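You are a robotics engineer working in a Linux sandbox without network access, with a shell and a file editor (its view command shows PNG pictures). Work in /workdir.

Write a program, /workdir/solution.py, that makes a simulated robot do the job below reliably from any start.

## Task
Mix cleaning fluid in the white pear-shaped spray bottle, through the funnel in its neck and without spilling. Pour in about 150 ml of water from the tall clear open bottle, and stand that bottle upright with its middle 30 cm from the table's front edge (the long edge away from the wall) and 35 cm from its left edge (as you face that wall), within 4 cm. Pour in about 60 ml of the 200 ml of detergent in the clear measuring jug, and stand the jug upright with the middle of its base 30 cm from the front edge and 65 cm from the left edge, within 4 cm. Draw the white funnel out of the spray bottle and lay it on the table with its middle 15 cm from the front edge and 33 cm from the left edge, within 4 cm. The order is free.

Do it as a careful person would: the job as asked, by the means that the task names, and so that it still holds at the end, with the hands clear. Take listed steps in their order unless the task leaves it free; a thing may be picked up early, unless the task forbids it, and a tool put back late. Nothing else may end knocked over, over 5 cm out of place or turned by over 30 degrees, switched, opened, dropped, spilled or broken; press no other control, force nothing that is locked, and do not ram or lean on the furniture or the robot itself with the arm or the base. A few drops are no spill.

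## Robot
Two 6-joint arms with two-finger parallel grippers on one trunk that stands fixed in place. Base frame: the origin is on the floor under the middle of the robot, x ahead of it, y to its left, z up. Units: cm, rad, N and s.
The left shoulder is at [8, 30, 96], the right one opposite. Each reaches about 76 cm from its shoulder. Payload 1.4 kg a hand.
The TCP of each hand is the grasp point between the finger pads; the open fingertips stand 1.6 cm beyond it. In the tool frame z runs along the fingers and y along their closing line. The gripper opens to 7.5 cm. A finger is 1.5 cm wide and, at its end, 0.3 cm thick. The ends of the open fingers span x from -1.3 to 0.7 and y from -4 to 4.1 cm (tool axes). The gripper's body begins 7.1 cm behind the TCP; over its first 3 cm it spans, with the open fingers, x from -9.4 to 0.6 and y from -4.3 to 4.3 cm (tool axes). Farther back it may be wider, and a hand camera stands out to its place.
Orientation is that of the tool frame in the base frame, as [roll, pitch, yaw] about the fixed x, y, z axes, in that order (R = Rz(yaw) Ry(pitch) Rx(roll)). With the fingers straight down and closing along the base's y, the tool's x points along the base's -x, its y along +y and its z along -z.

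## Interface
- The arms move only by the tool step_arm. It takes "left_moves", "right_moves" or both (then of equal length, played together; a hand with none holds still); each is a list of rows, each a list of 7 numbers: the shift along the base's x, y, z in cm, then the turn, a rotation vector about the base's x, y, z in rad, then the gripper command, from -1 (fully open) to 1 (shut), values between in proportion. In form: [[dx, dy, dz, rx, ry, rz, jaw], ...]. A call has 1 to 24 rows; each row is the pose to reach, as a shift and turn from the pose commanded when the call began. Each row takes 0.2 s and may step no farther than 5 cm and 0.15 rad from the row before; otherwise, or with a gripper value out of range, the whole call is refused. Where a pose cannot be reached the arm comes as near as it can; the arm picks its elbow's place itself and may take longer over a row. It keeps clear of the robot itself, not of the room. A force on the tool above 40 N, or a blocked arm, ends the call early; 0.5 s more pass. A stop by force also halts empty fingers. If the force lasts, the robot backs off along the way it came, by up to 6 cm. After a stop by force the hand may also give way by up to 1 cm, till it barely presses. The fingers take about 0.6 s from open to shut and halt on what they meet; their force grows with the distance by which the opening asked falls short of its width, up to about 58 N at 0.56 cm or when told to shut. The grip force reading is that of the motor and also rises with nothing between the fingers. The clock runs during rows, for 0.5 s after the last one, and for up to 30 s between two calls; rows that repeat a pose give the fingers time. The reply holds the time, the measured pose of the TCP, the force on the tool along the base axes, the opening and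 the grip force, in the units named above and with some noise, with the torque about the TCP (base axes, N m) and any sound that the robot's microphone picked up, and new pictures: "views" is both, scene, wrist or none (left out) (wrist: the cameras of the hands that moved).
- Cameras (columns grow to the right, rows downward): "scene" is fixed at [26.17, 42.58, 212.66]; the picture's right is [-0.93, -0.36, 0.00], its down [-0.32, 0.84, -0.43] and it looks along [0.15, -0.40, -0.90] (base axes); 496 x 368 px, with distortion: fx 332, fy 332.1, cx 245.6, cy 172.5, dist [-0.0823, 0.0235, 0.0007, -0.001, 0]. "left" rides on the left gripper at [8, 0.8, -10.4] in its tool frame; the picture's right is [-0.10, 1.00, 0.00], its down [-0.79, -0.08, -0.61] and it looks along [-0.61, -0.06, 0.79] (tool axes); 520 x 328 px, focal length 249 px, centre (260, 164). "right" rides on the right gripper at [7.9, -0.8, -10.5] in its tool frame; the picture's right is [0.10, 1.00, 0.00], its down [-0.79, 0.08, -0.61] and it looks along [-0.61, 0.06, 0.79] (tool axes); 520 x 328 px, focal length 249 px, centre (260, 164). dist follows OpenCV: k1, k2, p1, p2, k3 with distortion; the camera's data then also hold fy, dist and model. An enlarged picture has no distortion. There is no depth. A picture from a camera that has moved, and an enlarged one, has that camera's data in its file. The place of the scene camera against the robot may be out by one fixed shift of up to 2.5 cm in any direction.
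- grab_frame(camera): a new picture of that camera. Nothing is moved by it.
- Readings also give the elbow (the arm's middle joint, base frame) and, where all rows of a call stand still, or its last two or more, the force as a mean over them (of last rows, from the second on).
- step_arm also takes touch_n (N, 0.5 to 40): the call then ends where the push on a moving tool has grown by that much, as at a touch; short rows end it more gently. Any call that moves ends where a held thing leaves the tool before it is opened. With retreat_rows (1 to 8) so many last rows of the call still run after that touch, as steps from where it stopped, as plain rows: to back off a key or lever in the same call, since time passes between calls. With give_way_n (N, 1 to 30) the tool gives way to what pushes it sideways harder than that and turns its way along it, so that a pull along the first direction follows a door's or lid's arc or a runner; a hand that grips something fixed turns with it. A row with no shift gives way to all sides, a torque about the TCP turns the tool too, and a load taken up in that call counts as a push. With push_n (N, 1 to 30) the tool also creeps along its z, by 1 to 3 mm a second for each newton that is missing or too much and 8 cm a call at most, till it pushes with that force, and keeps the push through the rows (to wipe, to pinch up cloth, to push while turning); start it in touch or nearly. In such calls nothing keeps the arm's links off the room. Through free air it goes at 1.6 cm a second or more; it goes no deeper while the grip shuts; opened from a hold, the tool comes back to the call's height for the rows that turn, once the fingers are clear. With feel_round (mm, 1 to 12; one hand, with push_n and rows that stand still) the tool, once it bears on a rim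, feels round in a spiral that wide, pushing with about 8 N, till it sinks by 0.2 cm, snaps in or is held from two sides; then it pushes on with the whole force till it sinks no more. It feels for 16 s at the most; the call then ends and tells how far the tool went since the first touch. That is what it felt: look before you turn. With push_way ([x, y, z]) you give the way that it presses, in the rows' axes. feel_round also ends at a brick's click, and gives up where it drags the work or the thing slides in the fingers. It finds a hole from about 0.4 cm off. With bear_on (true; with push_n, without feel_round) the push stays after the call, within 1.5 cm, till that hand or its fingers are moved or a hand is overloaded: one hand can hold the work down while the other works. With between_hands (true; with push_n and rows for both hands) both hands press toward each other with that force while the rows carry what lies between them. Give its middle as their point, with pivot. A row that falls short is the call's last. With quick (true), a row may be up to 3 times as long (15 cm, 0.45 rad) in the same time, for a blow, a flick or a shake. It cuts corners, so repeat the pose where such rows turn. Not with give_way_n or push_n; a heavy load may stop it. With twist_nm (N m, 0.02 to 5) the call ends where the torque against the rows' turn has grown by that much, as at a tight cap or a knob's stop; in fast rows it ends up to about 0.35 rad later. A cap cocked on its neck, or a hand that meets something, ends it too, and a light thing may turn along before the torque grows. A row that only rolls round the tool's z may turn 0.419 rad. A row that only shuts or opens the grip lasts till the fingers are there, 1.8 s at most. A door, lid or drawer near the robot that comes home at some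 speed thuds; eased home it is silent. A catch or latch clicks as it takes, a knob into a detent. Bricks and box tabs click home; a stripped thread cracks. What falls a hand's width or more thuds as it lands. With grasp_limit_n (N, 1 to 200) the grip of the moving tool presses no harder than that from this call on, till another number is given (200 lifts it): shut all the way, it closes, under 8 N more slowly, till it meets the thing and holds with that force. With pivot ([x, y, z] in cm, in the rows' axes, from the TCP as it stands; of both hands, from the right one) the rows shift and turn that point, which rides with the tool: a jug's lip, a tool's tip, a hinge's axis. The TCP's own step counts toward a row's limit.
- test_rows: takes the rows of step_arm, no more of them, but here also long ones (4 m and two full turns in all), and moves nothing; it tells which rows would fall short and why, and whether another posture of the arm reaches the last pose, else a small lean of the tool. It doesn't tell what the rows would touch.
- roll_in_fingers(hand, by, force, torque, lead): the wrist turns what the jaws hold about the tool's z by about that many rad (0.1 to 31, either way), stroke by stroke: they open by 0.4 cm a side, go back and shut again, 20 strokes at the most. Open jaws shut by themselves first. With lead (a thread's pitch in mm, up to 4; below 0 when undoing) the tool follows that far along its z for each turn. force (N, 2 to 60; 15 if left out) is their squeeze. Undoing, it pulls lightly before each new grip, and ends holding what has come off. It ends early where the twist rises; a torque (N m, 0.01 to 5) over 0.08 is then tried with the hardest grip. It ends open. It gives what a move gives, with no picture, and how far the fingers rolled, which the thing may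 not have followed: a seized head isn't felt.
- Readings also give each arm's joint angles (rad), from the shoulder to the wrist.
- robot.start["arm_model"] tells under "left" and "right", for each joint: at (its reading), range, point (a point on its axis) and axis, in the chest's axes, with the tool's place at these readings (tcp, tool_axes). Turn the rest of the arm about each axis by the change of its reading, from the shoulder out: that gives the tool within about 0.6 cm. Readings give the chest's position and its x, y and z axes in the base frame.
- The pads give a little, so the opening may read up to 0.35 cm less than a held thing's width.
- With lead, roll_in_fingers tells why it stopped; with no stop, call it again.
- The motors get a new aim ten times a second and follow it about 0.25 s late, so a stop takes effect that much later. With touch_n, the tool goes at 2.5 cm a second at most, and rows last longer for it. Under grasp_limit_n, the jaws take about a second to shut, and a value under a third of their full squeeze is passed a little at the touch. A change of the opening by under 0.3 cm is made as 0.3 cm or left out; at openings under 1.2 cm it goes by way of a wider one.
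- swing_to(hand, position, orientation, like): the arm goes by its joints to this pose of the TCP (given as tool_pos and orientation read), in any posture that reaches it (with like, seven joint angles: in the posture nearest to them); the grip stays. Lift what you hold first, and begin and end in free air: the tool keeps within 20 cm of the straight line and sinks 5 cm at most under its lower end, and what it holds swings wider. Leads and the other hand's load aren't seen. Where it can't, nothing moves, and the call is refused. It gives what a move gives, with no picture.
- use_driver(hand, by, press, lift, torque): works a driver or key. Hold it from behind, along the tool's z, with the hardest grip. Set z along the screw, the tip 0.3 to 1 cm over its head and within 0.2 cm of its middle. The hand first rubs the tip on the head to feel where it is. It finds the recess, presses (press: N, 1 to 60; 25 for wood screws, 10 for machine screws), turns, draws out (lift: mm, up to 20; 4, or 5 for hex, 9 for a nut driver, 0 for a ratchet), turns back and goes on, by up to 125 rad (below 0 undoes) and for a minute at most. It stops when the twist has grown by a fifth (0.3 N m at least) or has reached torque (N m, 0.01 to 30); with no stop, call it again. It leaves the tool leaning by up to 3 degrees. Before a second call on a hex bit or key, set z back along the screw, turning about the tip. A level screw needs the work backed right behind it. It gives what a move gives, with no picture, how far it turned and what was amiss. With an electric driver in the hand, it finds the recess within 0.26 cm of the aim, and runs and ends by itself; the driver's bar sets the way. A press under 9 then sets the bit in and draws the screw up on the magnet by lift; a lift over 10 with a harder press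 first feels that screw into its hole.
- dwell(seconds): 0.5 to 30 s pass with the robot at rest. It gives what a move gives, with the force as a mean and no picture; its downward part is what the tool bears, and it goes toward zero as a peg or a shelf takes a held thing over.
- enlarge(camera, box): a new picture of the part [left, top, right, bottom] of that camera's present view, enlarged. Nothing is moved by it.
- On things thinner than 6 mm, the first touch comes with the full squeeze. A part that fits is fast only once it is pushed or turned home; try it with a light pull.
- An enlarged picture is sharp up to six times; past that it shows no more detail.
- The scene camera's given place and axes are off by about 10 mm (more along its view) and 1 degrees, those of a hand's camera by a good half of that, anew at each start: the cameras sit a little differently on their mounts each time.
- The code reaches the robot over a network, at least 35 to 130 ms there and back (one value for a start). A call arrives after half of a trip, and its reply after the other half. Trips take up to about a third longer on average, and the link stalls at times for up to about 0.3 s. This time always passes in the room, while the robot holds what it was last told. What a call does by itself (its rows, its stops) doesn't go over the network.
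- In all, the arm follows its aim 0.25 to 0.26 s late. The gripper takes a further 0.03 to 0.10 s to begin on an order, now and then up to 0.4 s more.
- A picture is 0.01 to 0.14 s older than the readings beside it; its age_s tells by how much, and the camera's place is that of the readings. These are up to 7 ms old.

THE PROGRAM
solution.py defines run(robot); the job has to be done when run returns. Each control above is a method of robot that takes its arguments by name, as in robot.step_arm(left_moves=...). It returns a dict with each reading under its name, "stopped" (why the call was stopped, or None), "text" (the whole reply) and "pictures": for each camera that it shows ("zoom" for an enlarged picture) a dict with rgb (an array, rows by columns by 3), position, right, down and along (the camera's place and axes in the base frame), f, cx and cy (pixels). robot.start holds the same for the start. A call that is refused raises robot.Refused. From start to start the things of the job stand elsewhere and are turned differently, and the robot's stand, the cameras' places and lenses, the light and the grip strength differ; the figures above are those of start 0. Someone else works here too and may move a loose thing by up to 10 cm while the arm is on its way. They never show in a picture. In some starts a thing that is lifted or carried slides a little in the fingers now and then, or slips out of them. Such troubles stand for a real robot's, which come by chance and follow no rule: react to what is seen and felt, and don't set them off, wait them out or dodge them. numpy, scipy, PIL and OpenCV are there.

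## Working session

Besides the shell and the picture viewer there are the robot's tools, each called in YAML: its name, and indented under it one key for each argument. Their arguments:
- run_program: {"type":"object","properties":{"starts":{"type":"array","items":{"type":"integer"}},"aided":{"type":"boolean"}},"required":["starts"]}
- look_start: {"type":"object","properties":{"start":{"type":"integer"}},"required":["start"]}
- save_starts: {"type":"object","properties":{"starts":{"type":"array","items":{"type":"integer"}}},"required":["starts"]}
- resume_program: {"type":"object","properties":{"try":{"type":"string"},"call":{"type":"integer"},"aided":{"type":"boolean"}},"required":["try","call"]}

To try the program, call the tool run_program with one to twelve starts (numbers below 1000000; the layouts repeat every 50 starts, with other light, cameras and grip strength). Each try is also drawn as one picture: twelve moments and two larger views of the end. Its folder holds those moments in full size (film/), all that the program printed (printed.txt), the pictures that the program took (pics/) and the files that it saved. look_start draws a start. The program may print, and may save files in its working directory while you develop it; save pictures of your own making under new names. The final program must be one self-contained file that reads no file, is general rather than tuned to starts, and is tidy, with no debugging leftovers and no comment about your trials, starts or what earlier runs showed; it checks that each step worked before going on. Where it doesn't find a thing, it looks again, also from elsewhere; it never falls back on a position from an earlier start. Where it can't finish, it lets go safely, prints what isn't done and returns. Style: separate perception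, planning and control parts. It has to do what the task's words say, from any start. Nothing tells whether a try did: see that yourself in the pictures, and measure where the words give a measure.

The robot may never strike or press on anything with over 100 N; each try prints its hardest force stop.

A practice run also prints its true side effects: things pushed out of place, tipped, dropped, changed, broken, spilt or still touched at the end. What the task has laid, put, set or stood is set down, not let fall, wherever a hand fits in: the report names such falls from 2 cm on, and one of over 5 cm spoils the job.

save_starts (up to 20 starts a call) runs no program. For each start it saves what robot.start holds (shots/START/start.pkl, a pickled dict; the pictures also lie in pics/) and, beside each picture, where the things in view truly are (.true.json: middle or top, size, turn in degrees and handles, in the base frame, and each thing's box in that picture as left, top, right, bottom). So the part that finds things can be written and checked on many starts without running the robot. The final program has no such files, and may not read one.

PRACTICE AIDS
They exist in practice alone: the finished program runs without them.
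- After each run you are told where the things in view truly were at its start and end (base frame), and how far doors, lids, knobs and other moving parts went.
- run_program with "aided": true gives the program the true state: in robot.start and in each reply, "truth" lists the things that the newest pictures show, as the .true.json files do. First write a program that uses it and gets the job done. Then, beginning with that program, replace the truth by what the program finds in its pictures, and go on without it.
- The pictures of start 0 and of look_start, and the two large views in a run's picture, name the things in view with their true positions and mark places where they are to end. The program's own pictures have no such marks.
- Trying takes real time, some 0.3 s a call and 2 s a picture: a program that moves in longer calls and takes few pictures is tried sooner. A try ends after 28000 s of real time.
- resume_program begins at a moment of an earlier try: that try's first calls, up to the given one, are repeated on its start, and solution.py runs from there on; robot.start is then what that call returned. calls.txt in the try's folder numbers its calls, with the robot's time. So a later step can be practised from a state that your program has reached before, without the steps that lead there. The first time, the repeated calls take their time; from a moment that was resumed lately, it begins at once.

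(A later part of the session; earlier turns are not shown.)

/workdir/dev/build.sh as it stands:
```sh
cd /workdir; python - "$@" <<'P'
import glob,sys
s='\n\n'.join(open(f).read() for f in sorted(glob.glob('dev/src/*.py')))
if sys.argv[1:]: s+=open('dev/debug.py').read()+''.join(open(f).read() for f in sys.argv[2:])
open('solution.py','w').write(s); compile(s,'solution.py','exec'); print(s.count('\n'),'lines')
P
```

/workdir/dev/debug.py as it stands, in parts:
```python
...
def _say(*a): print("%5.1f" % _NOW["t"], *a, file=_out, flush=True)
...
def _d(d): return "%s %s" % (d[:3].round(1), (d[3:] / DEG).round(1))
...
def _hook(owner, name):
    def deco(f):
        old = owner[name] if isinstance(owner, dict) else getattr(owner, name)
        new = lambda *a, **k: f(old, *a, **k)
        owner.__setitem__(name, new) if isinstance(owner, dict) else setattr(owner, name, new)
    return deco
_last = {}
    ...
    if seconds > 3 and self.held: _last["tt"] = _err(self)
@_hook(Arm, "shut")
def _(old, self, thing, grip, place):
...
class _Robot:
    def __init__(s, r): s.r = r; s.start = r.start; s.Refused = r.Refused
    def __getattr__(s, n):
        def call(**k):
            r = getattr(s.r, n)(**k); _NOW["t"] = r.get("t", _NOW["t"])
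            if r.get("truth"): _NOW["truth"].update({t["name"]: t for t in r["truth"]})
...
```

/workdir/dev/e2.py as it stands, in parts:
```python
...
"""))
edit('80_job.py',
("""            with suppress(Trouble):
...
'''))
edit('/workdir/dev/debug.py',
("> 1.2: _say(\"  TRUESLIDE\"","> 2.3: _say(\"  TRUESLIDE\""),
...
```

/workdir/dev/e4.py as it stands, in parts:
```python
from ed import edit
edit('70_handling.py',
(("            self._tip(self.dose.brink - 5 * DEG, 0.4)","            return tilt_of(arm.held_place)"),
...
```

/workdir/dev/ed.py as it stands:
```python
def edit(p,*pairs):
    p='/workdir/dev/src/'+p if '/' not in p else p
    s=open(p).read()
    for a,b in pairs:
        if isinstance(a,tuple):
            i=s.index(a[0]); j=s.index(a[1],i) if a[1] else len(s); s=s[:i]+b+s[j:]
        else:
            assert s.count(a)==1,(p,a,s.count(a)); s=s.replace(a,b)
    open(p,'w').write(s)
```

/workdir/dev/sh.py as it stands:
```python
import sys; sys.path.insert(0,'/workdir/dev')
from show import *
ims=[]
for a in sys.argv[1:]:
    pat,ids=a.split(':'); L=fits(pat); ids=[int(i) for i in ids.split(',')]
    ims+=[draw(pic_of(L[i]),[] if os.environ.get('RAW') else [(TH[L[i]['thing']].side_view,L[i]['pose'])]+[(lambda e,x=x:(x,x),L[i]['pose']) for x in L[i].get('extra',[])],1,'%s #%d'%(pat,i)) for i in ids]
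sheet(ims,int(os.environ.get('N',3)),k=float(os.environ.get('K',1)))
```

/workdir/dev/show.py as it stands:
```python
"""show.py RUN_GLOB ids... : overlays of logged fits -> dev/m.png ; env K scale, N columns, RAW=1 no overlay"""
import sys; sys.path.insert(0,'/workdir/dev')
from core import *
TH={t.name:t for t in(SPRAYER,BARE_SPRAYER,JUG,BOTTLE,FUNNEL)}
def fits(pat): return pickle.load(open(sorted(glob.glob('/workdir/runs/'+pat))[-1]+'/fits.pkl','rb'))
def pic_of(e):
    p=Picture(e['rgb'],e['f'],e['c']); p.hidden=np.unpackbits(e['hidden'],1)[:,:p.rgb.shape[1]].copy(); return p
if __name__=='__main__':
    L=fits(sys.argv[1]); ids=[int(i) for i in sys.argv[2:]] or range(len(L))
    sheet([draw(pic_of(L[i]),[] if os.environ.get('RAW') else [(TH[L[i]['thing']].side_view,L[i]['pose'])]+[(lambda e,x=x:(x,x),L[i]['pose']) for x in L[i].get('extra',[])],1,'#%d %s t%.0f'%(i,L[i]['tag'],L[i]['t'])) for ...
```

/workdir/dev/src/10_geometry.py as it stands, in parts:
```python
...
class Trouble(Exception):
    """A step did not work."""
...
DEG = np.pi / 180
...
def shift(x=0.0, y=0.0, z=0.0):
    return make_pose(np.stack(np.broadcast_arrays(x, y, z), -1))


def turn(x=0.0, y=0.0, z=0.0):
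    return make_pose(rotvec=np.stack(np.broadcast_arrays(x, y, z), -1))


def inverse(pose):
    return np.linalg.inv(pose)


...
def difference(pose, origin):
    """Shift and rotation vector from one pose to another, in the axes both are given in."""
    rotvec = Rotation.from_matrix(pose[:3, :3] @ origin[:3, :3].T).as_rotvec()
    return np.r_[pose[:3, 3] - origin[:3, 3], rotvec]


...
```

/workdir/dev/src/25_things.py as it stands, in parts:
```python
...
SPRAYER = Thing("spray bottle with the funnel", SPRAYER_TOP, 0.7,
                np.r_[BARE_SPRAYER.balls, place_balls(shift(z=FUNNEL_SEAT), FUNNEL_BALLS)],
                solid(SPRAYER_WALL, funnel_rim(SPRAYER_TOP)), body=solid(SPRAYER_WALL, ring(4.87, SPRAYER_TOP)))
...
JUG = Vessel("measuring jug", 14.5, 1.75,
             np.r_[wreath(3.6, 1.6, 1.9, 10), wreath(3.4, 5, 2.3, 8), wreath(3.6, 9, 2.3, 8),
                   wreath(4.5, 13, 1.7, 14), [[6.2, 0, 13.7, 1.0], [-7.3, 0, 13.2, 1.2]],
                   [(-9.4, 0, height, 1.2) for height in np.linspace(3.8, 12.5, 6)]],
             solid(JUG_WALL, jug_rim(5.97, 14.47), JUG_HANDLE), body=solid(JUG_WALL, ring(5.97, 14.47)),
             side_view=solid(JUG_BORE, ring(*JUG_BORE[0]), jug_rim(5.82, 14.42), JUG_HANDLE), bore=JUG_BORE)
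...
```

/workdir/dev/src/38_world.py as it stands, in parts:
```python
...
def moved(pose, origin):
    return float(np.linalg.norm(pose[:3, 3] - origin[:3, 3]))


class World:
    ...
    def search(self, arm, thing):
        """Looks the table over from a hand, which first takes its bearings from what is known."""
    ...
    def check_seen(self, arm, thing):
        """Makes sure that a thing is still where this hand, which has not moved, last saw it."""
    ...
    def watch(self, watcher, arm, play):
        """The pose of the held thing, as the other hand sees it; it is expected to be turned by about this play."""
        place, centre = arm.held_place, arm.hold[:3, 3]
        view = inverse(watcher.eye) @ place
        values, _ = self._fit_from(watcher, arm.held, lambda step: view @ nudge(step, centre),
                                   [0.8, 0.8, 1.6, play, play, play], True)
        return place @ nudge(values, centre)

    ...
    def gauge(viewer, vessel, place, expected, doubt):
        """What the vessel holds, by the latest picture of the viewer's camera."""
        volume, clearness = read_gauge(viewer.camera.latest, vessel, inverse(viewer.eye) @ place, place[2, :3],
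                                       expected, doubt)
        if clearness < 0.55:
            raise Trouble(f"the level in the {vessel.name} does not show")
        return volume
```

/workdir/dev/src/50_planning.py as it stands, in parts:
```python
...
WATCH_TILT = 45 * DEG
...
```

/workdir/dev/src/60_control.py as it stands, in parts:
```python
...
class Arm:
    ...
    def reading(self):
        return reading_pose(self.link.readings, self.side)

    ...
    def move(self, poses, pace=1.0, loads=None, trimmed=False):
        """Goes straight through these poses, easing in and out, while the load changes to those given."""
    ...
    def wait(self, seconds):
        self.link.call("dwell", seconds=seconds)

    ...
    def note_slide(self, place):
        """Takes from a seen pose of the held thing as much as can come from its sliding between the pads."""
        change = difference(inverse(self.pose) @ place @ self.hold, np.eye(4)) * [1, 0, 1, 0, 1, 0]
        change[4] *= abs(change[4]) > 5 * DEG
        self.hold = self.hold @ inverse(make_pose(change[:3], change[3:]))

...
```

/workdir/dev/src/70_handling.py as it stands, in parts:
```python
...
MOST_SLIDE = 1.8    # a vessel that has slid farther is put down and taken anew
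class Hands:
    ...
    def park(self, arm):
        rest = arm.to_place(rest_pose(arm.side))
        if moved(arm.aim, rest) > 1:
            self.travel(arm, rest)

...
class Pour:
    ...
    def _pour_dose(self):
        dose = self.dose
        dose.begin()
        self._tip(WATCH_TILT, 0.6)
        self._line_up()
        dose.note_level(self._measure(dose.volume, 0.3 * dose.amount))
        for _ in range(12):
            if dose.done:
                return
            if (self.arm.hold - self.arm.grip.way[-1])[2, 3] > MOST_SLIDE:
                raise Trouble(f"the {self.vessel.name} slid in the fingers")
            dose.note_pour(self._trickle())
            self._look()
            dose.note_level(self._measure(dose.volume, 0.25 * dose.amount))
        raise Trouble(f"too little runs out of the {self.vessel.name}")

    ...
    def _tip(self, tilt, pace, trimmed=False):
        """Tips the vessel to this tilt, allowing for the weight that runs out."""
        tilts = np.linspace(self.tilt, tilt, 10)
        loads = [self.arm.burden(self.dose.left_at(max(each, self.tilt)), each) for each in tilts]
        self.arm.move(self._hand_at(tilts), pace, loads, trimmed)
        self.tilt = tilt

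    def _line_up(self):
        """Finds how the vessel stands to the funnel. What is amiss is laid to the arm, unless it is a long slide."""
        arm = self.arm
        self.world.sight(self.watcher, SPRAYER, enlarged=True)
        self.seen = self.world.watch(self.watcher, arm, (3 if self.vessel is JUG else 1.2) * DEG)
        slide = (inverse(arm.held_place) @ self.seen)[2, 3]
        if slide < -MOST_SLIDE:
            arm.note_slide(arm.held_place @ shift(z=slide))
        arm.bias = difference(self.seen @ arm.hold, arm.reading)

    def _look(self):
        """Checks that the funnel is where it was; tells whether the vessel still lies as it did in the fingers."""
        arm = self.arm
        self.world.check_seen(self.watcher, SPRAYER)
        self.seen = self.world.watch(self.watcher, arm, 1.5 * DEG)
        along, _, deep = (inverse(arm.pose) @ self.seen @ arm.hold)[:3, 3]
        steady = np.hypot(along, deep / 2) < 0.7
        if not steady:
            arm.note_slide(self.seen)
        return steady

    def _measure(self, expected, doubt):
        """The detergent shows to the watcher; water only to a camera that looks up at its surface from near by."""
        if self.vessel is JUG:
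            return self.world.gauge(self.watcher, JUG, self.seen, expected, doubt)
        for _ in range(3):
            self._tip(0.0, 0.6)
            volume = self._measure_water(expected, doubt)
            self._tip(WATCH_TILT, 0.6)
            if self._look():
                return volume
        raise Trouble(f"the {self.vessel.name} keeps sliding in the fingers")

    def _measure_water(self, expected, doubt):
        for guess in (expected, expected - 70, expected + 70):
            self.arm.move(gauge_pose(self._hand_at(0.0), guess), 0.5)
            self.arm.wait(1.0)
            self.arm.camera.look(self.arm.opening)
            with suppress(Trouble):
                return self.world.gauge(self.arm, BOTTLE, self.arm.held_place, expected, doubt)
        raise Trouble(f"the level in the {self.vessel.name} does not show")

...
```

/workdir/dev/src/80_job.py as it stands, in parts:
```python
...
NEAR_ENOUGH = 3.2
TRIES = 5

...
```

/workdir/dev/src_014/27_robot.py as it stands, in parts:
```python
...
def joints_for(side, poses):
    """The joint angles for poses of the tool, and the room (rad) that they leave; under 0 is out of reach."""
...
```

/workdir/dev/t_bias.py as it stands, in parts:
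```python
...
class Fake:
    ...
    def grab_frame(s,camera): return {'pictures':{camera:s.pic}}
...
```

View /workdir/dev/m.png

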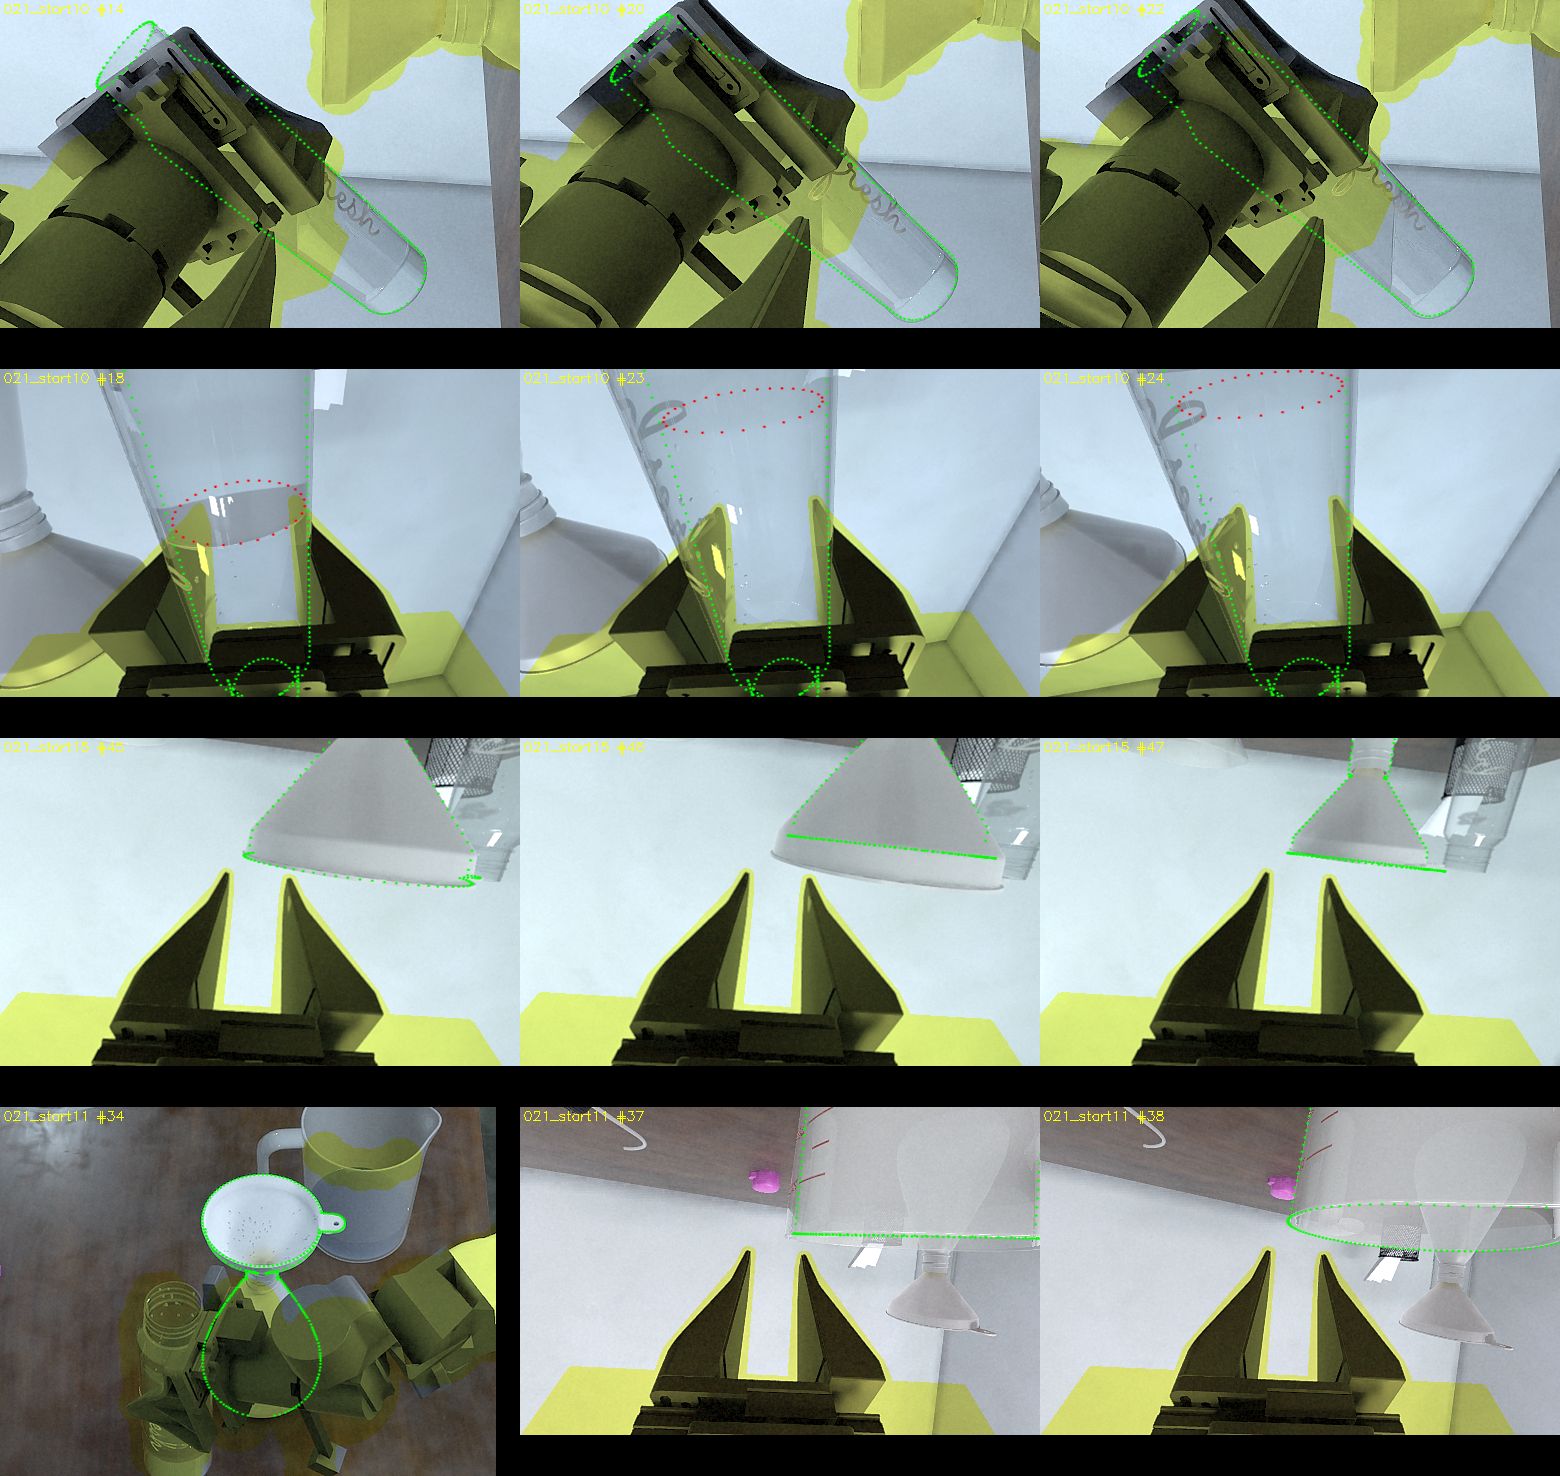

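```bash
cd /workdir; N=3 K=1 python dev/sh.py 021_start10:10,15,17 021_start11:5,6,9;  awk '$1<135' runs/021_start11/debug.txt | cut -c1-130 | tail -n +3 | head -30; awk '$1>275 && $1<335' runs/021_start11/debug.txt | cut -c1-130 | grep -v DOSE | head -20
```

```text
  7.7   scene: S q0.90 [ 22.47 -46.2 ] yaw 177 
  7.7   scene: J q0.91 [ 13.33 -64.82] yaw -172 
  7.7   scene: W q0.65 [ 21.42 -22.59] yaw 0 
  7.7 plan handle the water bottle right cost 3.1 [ 56.6   1.4 103.7] az30 pitch11
 13.8 sight right W #0 q0.73/0.73/0.26 surprise 1.88 bias [ 0.2 -0.7 -0.1] [-4.   1.  -0.2]
 17.1 sight right W #1 q0.83/0.83/0.16 surprise 1.19 bias [ 1.  -1.1 -0.6] [-4.5  0.1 -0.4]
 19.7 sight right W #2 q0.82/0.82/0.82 surprise 0.17 bias [ 0.9 -1.1 -0.7] [-4.1 -0.4 -0.4]
 25.2 shut right W 5.58 [ 56.7   1.5 103.6] az30 pitch11 off [-0.1  0.1 -0.1] [-0.4  0.1 -0.1]
 27.8 drop 0.2 foot believed 94.2 true [93.9, 117.0] #3
 31.8 stance [-88. -18.] eye [ 39.  14. 109.]
 40.3 sight left S #4 q0.80/0.77/0.08 surprise 2.75 bias [ 0.9 -1.1  1. ] [-1.5 -4.5 -3.2]
 40.3 watch W #5 q0.61/0.66/0.40 in tool [-0.8 -0.2  1.4] [ 0.2  0.3 -1.3] tilt 44.0/44 err [ 0.4 -0.3  0.2]
 47.5 GAUGE W #6 262.1 c0.92 expected 270
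 51.2 watch W #8 q0.72/0.71/0.70 in tool [-0. -0.  0.] [ 0.  -0.1 -0.1] tilt 44.2/45 err [ 1.8 -1.   0.2]
 51.2 DOSE fill 262.1 c0.92
 70.7 watch W #10 q0.77/0.76/0.78 in tool [-0.2 -0.1  0.1] [-0.1  0.2  0.3] tilt 46.3/47 err [ 1.7 -0.8  0.1]
 77.9 GAUGE W #11 219.4 c0.91 expected 209
 81.9 watch W #13 q0.71/0.71/0.71 in tool [ 0.  -0.   0.1] [ 0.   0.  -0.1] tilt 44.1/45 err [ 1.8 -1.1  0.1]
 81.9 DOSE aimed 80.5 tilt 80.1/81 err [ 1.8 -1.1  0.3] left 219.4 c0.91 poured 42.7 lag -0.5
101.2 watch W #15 q0.78/0.75/0.76 in tool [-0.2 -0.1  0.2] [-0.1  0.2  0.3] tilt 46.3/47 err [ 1.8 -0.8  0.1]
108.9 GAUGE W #16 155.1 c0.94 expected 154
113.0 watch W #18 q0.71/0.72/0.71 in tool [-0.   0.1  0. ] [0. 0. 0.] tilt 44.0/45 err [ 1.8 -1.   0.1]
113.0 DOSE aimed 83.4 tilt 83.2/84 err [ 1.8 -1.1  0.3] left 155.1 c0.94 poured 107.0 lag -0.5
132.1 watch W #20 q0.72/0.75/0.66 in tool [-0.3 -0.2  0.3] [-0.2 -0.6  1. ] tilt 46.3/46 err [ 2.  -0.8  0. ]
276.1 sight right J #43 q0.75/0.75/0.74 surprise 0.12 bias [ 1.2 -0.4 -0. ] [-1.2 -0.9  2.9]
280.9 shut right J 0.96 [ 49.2 -51.1 101.1] az17 pitch19 off [ 0.1 -0.2  0.4] [-0.6 -1.1 -0.2]
283.8 drop -0.0 foot believed 94.3 true [93.8, 109.0] #44
286.7 stance [88. -6.] eye [ 19. -14. 114.]
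294.9 sight left S #45 q0.83/0.85/0.16 surprise 3.09 bias [-1.6 -0.2  1.7] [-5.6 -3.3 -2.2]
294.9 watch J #46 q0.74/0.77/0.10 in tool [ 0.7 -0.2 -0.7] [-1.4  7.1 -3.1] tilt 44.3/48 err [0.3 0.6 0.4]
294.9 GAUGE J #46 205.3 c0.98 expected 200
303.5 watch J #48 q0.70/0.75/0.59 in tool [-0.5  0.4 -0.6] [ 0.1 -3.1 -1.9] tilt 45.1/47 err [-1.4 -0.3  0.1]
303.5 GAUGE J #48 167.5 c0.97 expected 190
311.1 watch J #50 q0.71/0.77/0.59 in tool [-0.6  0.4 -0.6] [-0.  -3.1 -1.9] tilt 45.2/47 err [-1.3 -0.3  0. ]
311.1 GAUGE J #50 159.4 c0.98 expected 156
319.6 watch J #52 q0.71/0.76/0.64 in tool [-0.1  0.4 -0.6] [-0.6  0.4 -1.8] tilt 45.7/47 err [-0.9  0.   0.3]
319.6 GAUGE J #52 155.3 c0.97 expected 147
327.9 watch J #54 q0.73/0.75/0.33 in tool [ 0.3  0.4 -0.3] [-0.6  3.  -1.7] tilt 45.6/47 err [-1.   0.3  0.7]
327.9 GAUGE J #54 151.2 c0.97 expected 147
```

View /workdir/dev/m.png

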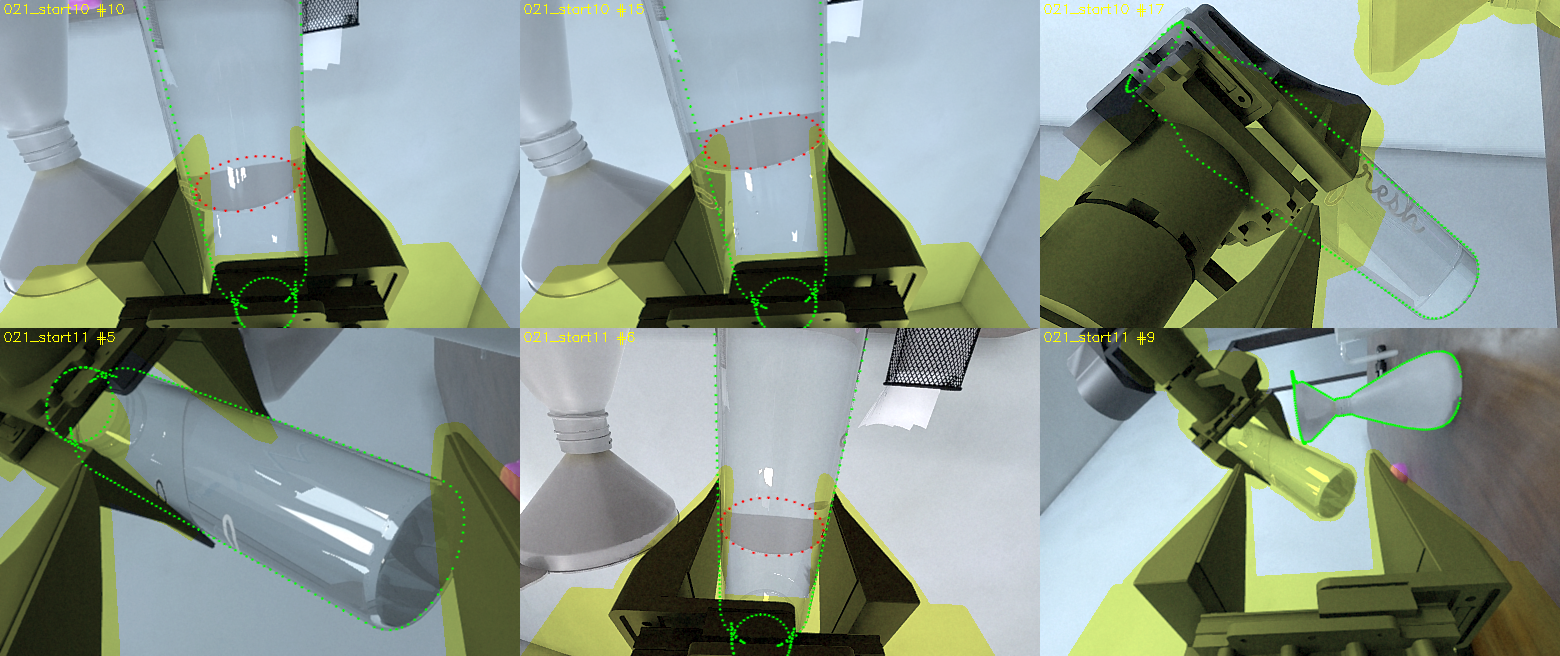

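```bash
cd /workdir; sed -n 50,178p dev/src/30_vision.py; cat > dev/w.py <<'EOF'
import re,glob,sys
for d in sorted(glob.glob('/workdir/runs/%s_start*/debug.txt'%sys.argv[1])):
    out=[]; first=False
    for l in open(d):
        if 'stance' in l: first=True
        if m:=re.search(r'watch %s #\d+ q\S+?/(\S+?)/(\S+) in tool \[(.*?)\]'%sys.argv[2],l):
            v=[float(x) for x in m[3].split()]
            out.append('|' if first else '%d(%.1f,%.1f)'%(100*(float(m[1])-float(m[2])),v[0],v[2]) if abs(v[0])+abs(v[2])/2>0.3 else '.'); first=False
    print(d.split('/')[-2],' '.join(out))
EOF
python dev/w.py 021 W; python dev/w.py 019 W;  python dev/w.py 021 J
```

```text
def sample(image, pixels):
    """The image's values at pixels of shape (n, m, 2)."""
    pixels = pixels.astype(np.float32)
    return cv2.remap(image, pixels[..., 0], pixels[..., 1], cv2.INTER_LINEAR, borderMode=cv2.BORDER_REPLICATE)


def trace(picture, poses, points, tangents):
    """Pixels and normals of edge points, for poses of the thing in the camera's frame."""
    pixels = picture.project(apply(poses, points))
    along = unit(picture.project(apply(poses, points + 0.05 * tangents)) - pixels)
    return pixels, along[..., ::-1] * [1, -1]


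def agreement(picture, outline, poses, blur=0):
    """For each of some nearby poses in the camera's frame, the share (to 1) of the outline that lies on edges."""
    points, tangents = outline(inverse(poses[::len(poses) // 50 + 1])[:, :3, 3].mean(0))
    if blur:
        points, tangents = points[::2], tangents[::2]
    scores = []
    for part in np.array_split(poses, len(poses) // 1500 + 1):
        pixels, normals = trace(picture, part, points, tangents)
        field = sample(picture.field(blur), pixels)
        x, y = normals[..., 0], normals[..., 1]
        match = np.maximum(field[..., 0] * (x * x - y * y) + field[..., 1] * 2 * x * y, -0.3)
        shown = picture.shows(pixels)
        scores.append((match * shown).mean(1) / (0.9 * shown.mean(1) + 0.1))
    return np.concatenate(scores)


def nearest_edges(picture, pixels, normals, reach):
    """How far along each normal the likeliest edge lies, and how much it is to be trusted."""
    steps = np.arange(-reach - 1, reach + 1.25, 0.5)
    probes = pixels[:, None] + steps[:, None] * normals[:, None]
    aside = (normals[:, ::-1] * [1.5, -1.5])[:, None]
    xx, xy, yy = np.moveaxis(sum(sample(picture.tensor, probes + k * aside) for k in (-1, 0, 1)) / 3, -1, 0)
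    x, y = normals[:, :1], normals[:, 1:]
    across = np.maximum(xx * x * x + 2 * xy * x * y + yy * y * y, 0)
    trust = np.maximum(2 * across - xx - yy, 0) / (xx + yy + 5 * picture.grain)
    strength = ndimage.gaussian_filter1d(np.sqrt(across), 0.8, axis=1)
    before, at, after = strength[:, :-2], strength[:, 1:-1], strength[:, 2:]
    steps, trust = steps[1:-1], trust[:, 1:-1] * ((at >= before) & (at > after))
    best = np.arange(len(pixels)), (trust * at ** 0.25 * np.exp(-(steps / reach) ** 2)).argmax(1)
    fraction = (after - before)[best] / np.maximum((2 * at - before - after)[best], 1e-6) / 4
    return steps[best[1]] + np.clip(fraction, -0.25, 0.25), trust[best] ** 2 * picture.shows(pixels)


def refine(picture, outline, pose_of, start, spread, reaches=(8, 5, 3, 2, 2)):
    """Pulls an outline onto the edges of a picture.

    pose_of maps unknowns to the outline's pose in the camera's frame; they are expected within
    their spread of zero. Returns the unknowns and the agreement reached.
    """
    values, spread = np.array(start, float), np.asarray(spread, float)
    for reach in reaches:
        pose = pose_of(values)
        points, tangents = outline(inverse(pose)[:3, 3])
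        pixels, normals = trace(picture, pose, points, tangents)
        offsets, trust = nearest_edges(picture, pixels, normals, reach)
        varied = picture.project(apply(pose_of(values + 0.01 * np.diag(spread)), points))
        slopes = dot(varied - pixels, normals) / 0.01
        step = np.zeros(len(values))
        for _ in range(4):
            weights = trust / (1 + ((step @ slopes - offsets) / (0.4 * reach)) ** 2) / (1.5 + 0.3 * reach) ** 2
            weighted = slopes * weights
            step = np.linalg.solve(weighted @ slopes.T + np.eye(len(values)), weighted @ offsets - values / spread)
        values += step * spread
    return values, agreement(picture, outline, pose_of(values)[None])[0]


def agreement_near(picture, outline, view, centre):
    """The agreement of an outline at this pose in the camera's frame, give or take a little."""
    return refine(picture, outline, lambda step: view @ nudge(step, centre), np.zeros(6),
                  [0.12] * 3 + [0.4 * DEG] * 3, (4, 3, 2))[1]


def share_shown(picture, outline, view):
    """How much of an outline, at this pose in the camera's frame, is neither hidden nor out of the picture."""
    return picture.shows(picture.project(apply(view, outline(inverse(view)[:3, 3])[0]))).mean()


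def best_apart(scores, places, count, distance):
    """Indices of the best scores whose places lie at least this far from each other."""
    scores, chosen = scores.copy(), []
    while len(chosen) < count and np.isfinite(scores.max()):
        chosen.append(scores.argmax())
        scores[np.linalg.norm(places - places[chosen[-1]], axis=1) < distance] = -np.inf
    return chosen


def fit(picture, outline, pose_of, spread, count=8000):
    """Like refine, but first searches all over the spread for where to start."""
    draws = np.r_[np.zeros((1, len(spread))), np.random.default_rng(0).normal(0, 1.2, (count, len(spread)))]
    poses = pose_of(draws * spread)
    scores = agreement(picture, outline, poses, 2.5) - 0.001 * dot(draws, draws)
    middle = outline(inverse(poses[0])[:3, 3])[0].mean(0)
    fits = [refine(picture, outline, pose_of, draws[index] * spread, spread, (10, 7, 5, 3, 2, 2))
            for index in best_apart(scores, apply(poses, middle), 6, 0.6)]
    return max(fits, key=lambda each: each[1] - 0.002 * np.sum((each[0] / spread) ** 2))


def find_on_table(picture, camera, thing, spots):
    """The best place for the thing, at rest on one of these (x, y) spots, and how well it fits."""
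    view, eye = inverse(camera), camera[:3, 3]
    blocks = np.unique((spots - spots.min(0)) // 16, axis=0, return_inverse=True)[1].ravel()
    groups = [shift(*spots[blocks == block].T, TABLE_HEIGHT) @ rest
              for block in range(blocks.max() + 1) for rest in thing.rests]
    scores = np.concatenate([agreement(picture, thing.body, view @ group, 1.5) for group in groups])
    places = np.concatenate(groups)

    def settle(place, outline, reaches):
        middle = apply(place, thing.middle)
        values, quality = refine(picture, outline, lambda step: view @ nudge(step, middle) @ place,
                                 np.zeros(6), [3, 3, 0.25, 0.6 * DEG, 0.6 * DEG, 20 * DEG], reaches)
        ray = middle + values[:3] - eye
        return nudge(np.r_[values[:3] - ray * values[2] / ray[2], 0, 0, values[5]], middle) @ place, quality

    fits = []
    for index in best_apart(scores, places[:, :3, 3], 8, 1.2):
        place, quality = settle(places[index], thing.body, (6, 4, 2))
        if not thing.round:
            turned = place @ turn(z=np.arange(0, 360, 3) * DEG)
            marks = [agreement(picture, thing.outline, view @ each[None], 1)[0] for each in turned]
            place, quality = settle(turned[np.argmax(marks)], thing.outline, (4, 3, 2))
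        quality *= min(1.0, 2 * share_shown(picture, thing.outline, view @ place))
        fits.append((place, quality))
        if quality > 0.75:
            break
    return max(fits, key=lambda each: each[1])
021_start1 | . . . . . . . 18(-0.2,-0.3) 43(-0.1,-0.4)
021_start10 | . . 39(0.7,-1.3) 38(-0.1,-0.9) 34(-0.1,-1.0) | .
021_start11 | . . . -1(-0.2,0.2) . 8(-0.3,0.3) . 7(-0.3,0.2) . 6(-0.3,0.3) .
021_start12 | . . . . . . 41(0.4,-0.4)
021_start13 | 4(0.2,0.2) . . . . . .
021_start14 | 43(0.2,-0.2) . . . 70(0.3,-0.6) 41(0.1,-0.6) 69(0.3,-0.6)
021_start15 | . . . . . . . 7(-0.3,0.2) .
021_start16 | . . . . . 1(-0.2,0.2) . 10(-0.2,0.2) .
019_start3 | . . . . . . .
019_start4 | . . . . . . .
019_start6 | . -4(-0.2,0.2) . . . . 4(0.5,-0.2)
019_start8 | . . . 0(-0.2,0.2) . 42(-0.3,0.2) .
021_start1 | . . . .
021_start10 | . . . . .
021_start11 | 16(-0.5,-0.6) 18(-0.6,-0.6) 12(-0.1,-0.6) 42(0.3,-0.3) 40(0.2,-0.3) 46(0.4,-0.0)
021_start12 | . 16(0.4,-0.0) 26(0.4,0.1)
021_start13 | | | | |
021_start14 | . . . . .
021_start15 | . . . 1(-0.2,0.2)
021_start16 | 1(-0.2,-0.2) 0(-0.2,-0.2) 2(-0.2,-0.2) 0(-0.2,-0.2)
```

```bash
cd /workdir/dev && cat > e5.py <<'EOF'
from ed import edit
edit('30_vision.py',("each[1] - 0.002 *","each[1] - 0.004 *"))
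edit('38_world.py',("clearness < 0.55","clearness < 0.62"))
edit('80_job.py',("TRIES = 5","TRIES = 9"))
edit('70_handling.py',
(("    def _look(self):","    def _measure_water"),
'''    def _look(self):
        """Checks that the funnel is where it was, and that the vessel lies in the fingers as it did."""
        arm = self.arm
        self.world.check_seen(self.watcher, SPRAYER)
        self.seen = self.world.watch(self.watcher, arm, 1.5 * DEG)
        along, _, deep = (inverse(arm.pose) @ self.seen @ arm.hold)[:3, 3]
        if np.hypot(along, deep / 2) > (1.0 if self.vessel is JUG else 0.65):
            arm.note_slide(self.seen)
            raise Trouble(f"the {self.vessel.name} slid in the fingers")

    def _measure(self, expected, doubt):
        """The detergent shows to the watcher; water only to a camera that looks up at its surface from near by."""
        if self.vessel is JUG:
            return self.world.gauge(self.watcher, JUG, self.seen, expected, doubt)
        self._tip(0.0, 0.6)
        volume = self._measure_water(expected, doubt)
        self._tip(WATCH_TILT, 0.6)
        self._look()
        return volume

'''),
("""            if (self.arm.hold - self.arm.grip.way[-1])[2, 3] > MOST_SLIDE:
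                raise Trouble(f"the {self.vessel.name} slid in the fingers")
""",""),
("""        if slide < -MOST_SLIDE:
            arm.note_slide(arm.held_place @ shift(z=slide))
""","""        if slide < -MOST_SLIDE:
            arm.note_slide(arm.held_place @ shift(z=slide))
            raise Trouble(f"the {self.vessel.name} slid in the fingers")
"""))
edit('/workdir/dev/debug.py',
('''@_hook(Arm, "shut")''','''@_hook(Arm, "_stay")
def _(old, self):
    R = self.link.readings; _say("STAY lead", _d(difference(self.sent, self.reading)), "joints", R[self.side + "_joint angles"], "cmd", joints_for(self.side, self.sent)[0], R[self.side + "_ft_force"], R[self.side + "_moment"], "trim", _d(self.trim)); old(self)
@_hook(Arm, "_step")
def _(old, self, *a, **k):
    old(self, *a, **k); d = difference(self.sent, self.reading); n = np.linalg.norm(d[:3])
    if n > _last.get("lead", 4): _last["lead"] = n; _say("  lead %.1f" % n, _d(d), joints_for(self.side, self.reading)[0], "trim", _d(self.trim))
@_hook(Arm, "shut")'''))
EOF
python e5.py; cat > x_jug.py <<'EOF'

TRIES = 1
@_hook(Job, "due")
def _(old, self): return [t for t in old(self) if t is JUG]
@_hook(Job, "free_hands")
def _(old, self): raise SystemExit
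@_hook(globals(), "run")
def _(old, robot):
    with suppress(SystemExit): old(robot)
EOF
bash build.sh dev dev/x_jug.py; grep -h "watch" ../runs/02[01]_start*/debug.txt -B1 | grep -A1 "sight" | grep watch | cut -c1-125
```

```text
2175 lines
 44.6 watch J #5 q0.78/0.81/0.50 in tool [-1.1 -0.5 -0.6] [ 0.  -0.7  3.4] tilt 44.6/46 err [-0.1 -0.3  0.1]
 42.8 watch J #5 q0.77/0.74/0.21 in tool [-1.  -0.8  0.7] [1.7 2.6 2.8] tilt 44.3/44 err [-0.7 -0.8  0.3]
 40.3 watch J #5 q0.74/0.76/0.25 in tool [ 0.6 -0.4  1. ] [-1.6  7.3 -2.9] tilt 44.3/48 err [0.4 0.9 0.1]
 68.0 watch J #9 q0.76/0.75/0.26 in tool [-0.5  0.1  1.8] [-4.3  1.9 -5.1] tilt 44.2/48 err [-0.7  0.6  0.1]
 40.5 watch W #5 q0.68/0.73/0.49 in tool [ 0.2  0.4 -0. ] [-0.2  0.8  1. ] tilt 44.3/46 err [-0.1 -0.1 -0.1]
243.2 watch J #35 q0.64/0.63/0.59 in tool [ 0.2 -0.2 -0.1] [-1.9  0.7  0.3] tilt 44.3/45 err [-0.1 -0.2  0.2]
 66.3 watch W #9 q0.66/0.77/0.08 in tool [ 1.2  0.5 -0.1] [ 0.1 -1.7 -0.3] tilt 44.1/44 err [ 0.9 -0.8  0.5]
219.1 watch J #32 q0.64/0.66/0.47 in tool [-0.1 -0.3  1.1] [ 0.4  3.2 -2.5] tilt 44.6/46 err [0.5 1.7 0.2]
326.5 watch W #49 q0.61/0.63/0.14 in tool [ 0.7 -0.1  0.8] [ 0.   0.6 -0.2] tilt 44.3/45 err [-0.2  0.1  0.1]
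 40.3 watch W #5 q0.61/0.66/0.40 in tool [-0.8 -0.2  1.4] [ 0.2  0.3 -1.3] tilt 44.0/44 err [ 0.4 -0.3  0.2]
294.9 watch J #46 q0.74/0.77/0.10 in tool [ 0.7 -0.2 -0.7] [-1.4  7.1 -3.1] tilt 44.3/48 err [0.3 0.6 0.4]
 38.2 watch W #6 q0.81/0.86/0.77 in tool [-0.2  0.   0.1] [-0.   0.3  0. ] tilt 44.3/44 err [0.2 0.2 0.2]
229.1 watch J #36 q0.74/0.75/0.29 in tool [-0.4  0.5  1.1] [-3.3  2.2 -4.6] tilt 44.3/47 err [-0.6  0.2  0.4]
 42.8 watch W #5 q0.68/0.75/0.02 in tool [ 0.8 -0.1  1.7] [ 0.4 -2.  -2.1] tilt 44.7/44 err [-0.6 -0.1  0.1]
210.1 watch J #30 q0.68/0.71/0.07 in tool [ 0.8 -0.3  1.3] [-0.1  0.2 -3. ] tilt 44.6/43 err [-1.2 -0.9  0.5]
277.3 watch J #36 q0.69/0.69/0.06 in tool [ 0.4 -0.7  1.2] [-0.4 -0.9 -2.7] tilt 44.7/43 err [-1.3 -0.8  0.5]
348.9 watch J #42 q0.73/0.70/0.02 in tool [ 0.3 -0.8  1.7] [ 0.9 -2.1 -2.2] tilt 45.2/44 err [-1.6 -1.1  0.6]
419.8 watch J #49 q0.72/0.70/0.06 in tool [-0.1 -1.   1.6] [ 1.  -2.7 -1.9] tilt 44.7/43 err [-1.7 -0.9  0.6]
492.6 watch J #56 q0.65/0.67/0.11 in tool [ 0.2 -0.6  1.8] [ 1.1 -3.1 -2.6] tilt 44.9/44 err [-1.8 -1.   0.6]
 36.0 watch W #4 q0.81/0.77/0.19 in tool [ 0.2 -0.2 -0.6] [ 0.2 -2.3 -1. ] tilt 44.3/43 err [ 0.1 -0.3  0.2]
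191.3 watch J #30 q0.62/0.57/0.25 in tool [-0.1 -0.3  0.2] [-0.5  3.8 -3.1] tilt 44.7/46 err [ 0.7  0.7 -0. ]
 46.8 watch W #5 q0.70/0.78/0.78 in tool [-0.1  0.2  0.1] [-0.2  0.6  0.9] tilt 44.0/43 err [ 0.1 -0.3  0.1]
244.7 watch J #34 q0.75/0.76/0.24 in tool [ 0.1 -0.   1. ] [-3.1  2.4 -5.3] tilt 44.7/49 err [0.1 1.1 0.4]
 36.2 watch W #6 q0.71/0.73/0.42 in tool [ 0.3  0.2 -0.2] [-0.   0.7  0.3] tilt 44.5/45 err [ 0.1 -0.3  0.1]
249.8 watch J #40 q0.79/0.81/0.26 in tool [-0.9 -0.2 -0.1] [-5.2 -0.3 -3.7] tilt 44.6/47 err [ 0.6 -0.1 -0.6]
```

resume_program:
  try: "021_start13"
  call: 138
  aided: true

```text
start 13: the program ran to its end; ended at 176 s after 0 calls; force stops 0; side effects: none; picture: runs/022_start13/film.png
truly, at the start (base frame, cm): water bottle middle [52.7, 8.6, 103.4], turned -132.0 degrees; spray bottle middle [55.0, -4.0, 100.2], turned -90.0 degrees; brown table top [74.5, -15.0, 92.0], turned -90.0 degrees; measuring jug middle [56.0, -26.4, 99.2], turned 98.0 degrees; funnel middle [55.0, -3.1, 109.4], turned -90.0 degrees; spray head middle [65.3, -42.0, 93.5], turned to -0.0 degrees (shut 0.0, open 360.0)
truly, at the end (base frame, cm): water bottle middle [64.5, 9.9, 103.4], turned -127.0 degrees; spray bottle middle [55.0, -4.0, 100.2], turned -90.0 degrees; brown table top [74.5, -15.0, 92.0], turned -90.0 degrees; measuring jug middle [56.0, -26.4, 99.2], turned 98.0 degrees; funnel middle [55.0, -3.1, 109.4], turned -90.0 degrees; spray head middle [65.3, -42.0, 93.5], turned to -0.0 degrees (shut 0.0, open 360.0); spray head collar middle [68.1, -39.6, 93.8], turned 130.0 degrees; spray nozzle middle [67.7, -46.2, 93.0], turned to 90.0 degrees (shut 0.0, open 180.0); spray head trigger middle [69.6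, -43.3, 93.4], turned to -0.0 degrees (shut 0.0, open 20.0)
truly, parts that move: spray head turns from 0 (shut) to 360 (open) degrees: -0 at the start, -0 to -0 on the way, -0 at the end; spray head trigger turns from 0 (shut) to 20 (open) degrees: -0 at the start, -0 to -0 on the way, -0 at the end; spray nozzle turns from 0 (shut) to 180 (open) degrees: 90 at the start, 90 to 90 on the way, 90 at the end
CRASH       ~~~^^^^^^^^^^^^
  File "solution.py", line 1469, in __init__
    self.camera = HandCamera(link, side)
                  ~~~~~~~~~~^^^^^^^^^^^^
  File "solution.py", line 792, in __init__
    self.data = link.start["pictures"][side]
                ~~~~~~~~~~~~~~~~~~~~~~^^^^^^
KeyError: 'left'
```

```bash
cd /workdir; grep -E "lead|stance|TROUBLE|DOSE" runs/022*/debug.txt | cut -c1-330
```

```text
(no output)
```

```bash
cd /workdir/dev && python - <<'EOF'
from ed import edit
edit('/workdir/dev/debug.py',("    def __init__(s, r): s.r = r; s.start = r.start; s.Refused = r.Refused\n",
"""    def __init__(s, r):
        s.r = r; s.start = dict(r.start); s.Refused = r.Refused
        if "left" not in s.start["pictures"]: s.start["pictures"] = {c: r.grab_frame(camera=c)["pictures"][c] for c in ("scene", "left", "right")}
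"""))
EOF
bash build.sh dev dev/x_jug.py
```

```text
2177 lines
```

resume_program:
  try: "021_start13"
  call: 138
  aided: true

```text
start 13: the program ran to its end; ended at 225 s after 53 calls; force stops 0; side effects: jug is still touched; picture: runs/023_start13/film.png
truly, at the start (base frame, cm): water bottle middle [52.7, 8.6, 103.4], turned -132.0 degrees; spray bottle middle [55.0, -4.0, 100.2], turned -90.0 degrees; brown table top [74.5, -15.0, 92.0], turned -90.0 degrees; measuring jug middle [56.0, -26.4, 99.2], turned 98.0 degrees; funnel middle [55.0, -3.1, 109.4], turned -90.0 degrees; spray head middle [65.3, -42.0, 93.5], turned to -0.0 degrees (shut 0.0, open 360.0)
truly, at the end (base frame, cm): water bottle middle [64.5, 9.9, 103.4], turned -127.0 degrees; spray bottle middle [55.0, -4.0, 100.2], turned -90.0 degrees; brown table top [74.5, -15.0, 92.0], turned -90.0 degrees; measuring jug middle [46.2, 10.4, 112.0], turned 126.0 degrees; funnel middle [55.0, -3.1, 109.4], turned -90.0 degrees
truly, parts that move: spray head turns from 0 (shut) to 360 (open) degrees: -0 at the start, -0 to -0 on the way, -0 at the end; spray nozzle turns from 0 (shut) to 180 (open) degrees: 90 at the start, 90 to 90 on the way, 90 at the end; spray head trigger turns from 0 (shut) to 20 (open) degrees: -0 at the start, -0 to -0 on the way, -0 at the end; dip tube turns from 0 (shut) to 60 (open) degrees: -0 at the start, -0 to -0 on the way, 0 at the end; dip tube turns from 0 (shut) to 60 (open) degrees: -0 at the start, -0 to -0 on the way, -0 at the end; dip tube turns from 0 (shut) to 60 (open) degrees: 0 at the start, 0 to 0 on the way, 0 at the end; dip tube turns from 0 (shut) to 60 (open) degrees: -0.6 at the start, -0.6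 to -0.6 on the way, -0.6 at the end
Trying again, as the right arm stopped: stopped in row 14 (right hand): the arm was blocked; the commanded pose is now the measured one.
```

```bash
cd /workdir; grep -E "lead|stance|TROUBLE|DOSE" runs/023*/debug.txt | cut -c1-330
```

```text
204.7   lead 4.8 [ 0.7 -0.   4.8] [ 0.5 -7.6 -0.1] [ 0.29  0.08  1.99 -0.23 -0.19  0.15] trim [ 0. -0.  0.] [-0. -0.  0.]
212.2 stance [-56.   6.] eye [ 14.  33. 119.]
221.0 STAY lead [-0.2 -0.5  6.7] [  8.2 -10.   -0.4] joints [0.728, 0.316, 0.0, 0.997, 0.372, 1.417, 0.775] cmd [0.73 0.3  0.95 0.21 0.15 0.77] [-0.1, -1.0, -1.5] [0.13, 0.1, -0.05] trim [ 0. -0.  0.] [-0. -0.  0.]
221.8 TROUBLE the right arm stopped: stopped in row 14 (right hand): the arm was blocked; the commanded pose is now the measured one
```

```bash
cd /workdir/dev && cat > x_block.py <<'EOF'

def _lg(arm, tag):
    R = arm.link.readings; d = difference(arm.sent, arm.reading)
    _say("LG", tag, "%.1f %.1f" % (np.linalg.norm(d[:3]), np.linalg.norm(d[3:]) / DEG), (100 * (joints_for(arm.side, arm.reading)[0] - joints_for(arm.side, arm.sent)[0])).round(1), "model %.1f" % moved(arm.sent, arm.goal), "z %.1f" % arm.reading[2, 3])
@_hook(Arm, "_stay")
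def _(old, self):
    for i in range(3): _lg(self, "stopped"); self.wait(0.7)
    old(self); _lg(self, "stayed")
@_hook(Pour, "_pour_dose")
def _(old, self):
    arm = self.arm
    for t in (10, 20, 30, 38, 45, 52, 58, 62, 58, 45, 30):
        with suppress(Trouble): self._tip(t * DEG, 0.3); _lg(arm, t)
    self._tip(0, 0.5); self.hands.park(self.watcher)
    base = arm.aim
    for dx, dz, p in ((0, 3, 0), (0, 6, 10), (0, 9, 20), (3, 12, 25), (6, 14, 30), (0, 0, 0)):
        with suppress(Trouble): arm.move(shift(0, dx, dz) @ base @ turn(y=-p * DEG), 0.2); _lg(arm, (dx, dz, p))
    raise SystemExit
EOF
bash build.sh dev dev/x_jug.py dev/x_block.py
```

```text
2195 lines
```

resume_program:
  try: "021_start13"
  call: 138
  aided: true

```text
start 13: the program ran to its end; ended at 325 s after 105 calls; force stops 0; side effects: jug is still touched; picture: runs/024_start13/film.png
truly, at the start (base frame, cm): water bottle middle [52.7, 8.6, 103.4], turned -132.0 degrees; spray bottle middle [55.0, -4.0, 100.2], turned -90.0 degrees; brown table top [74.5, -15.0, 92.0], turned -90.0 degrees; measuring jug middle [56.0, -26.4, 99.2], turned 98.0 degrees; funnel middle [55.0, -3.1, 109.4], turned -90.0 degrees; spray head middle [65.3, -42.0, 93.5], turned to -0.0 degrees (shut 0.0, open 360.0)
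truly, at the end (base frame, cm): water bottle middle [64.5, 9.9, 103.4], turned -127.0 degrees; spray bottle middle [55.1, -4.2, 100.2], turned -91.0 degrees; brown table top [74.5, -15.0, 92.0], turned -90.0 degrees; measuring jug middle [46.0, 11.0, 110.9], turned 127.0 degrees; funnel middle [55.5, -3.3, 109.5], turned -111.0 degrees
truly, parts that move: spray head turns from 0 (shut) to 360 (open) degrees: -0 at the start, -0 to -0 on the way, -0 at the end; spray nozzle turns from 0 (shut) to 180 (open) degrees: 90 at the start, 90 to 90 on the way, 90 at the end; spray head trigger turns from 0 (shut) to 20 (open) degrees: -0 at the start, -0 to -0 on the way, -0 at the end; dip tube turns from 0 (shut) to 60 (open) degrees: -0 at the start, -0 to -0 on the way, 0 at the end; dip tube turns from 0 (shut) to 60 (open) degrees: -0 at the start, -0 to -0 on the way, -0 at the end; dip tube turns from 0 (shut) to 60 (open) degrees: 0 at the start, 0 to 0 on the way, 0 at the end; dip tube turns from 0 (shut) to 60 (open) degrees: -0.6 at the start, -0.6 to -0.6 on the way, -0.6 at the end
```

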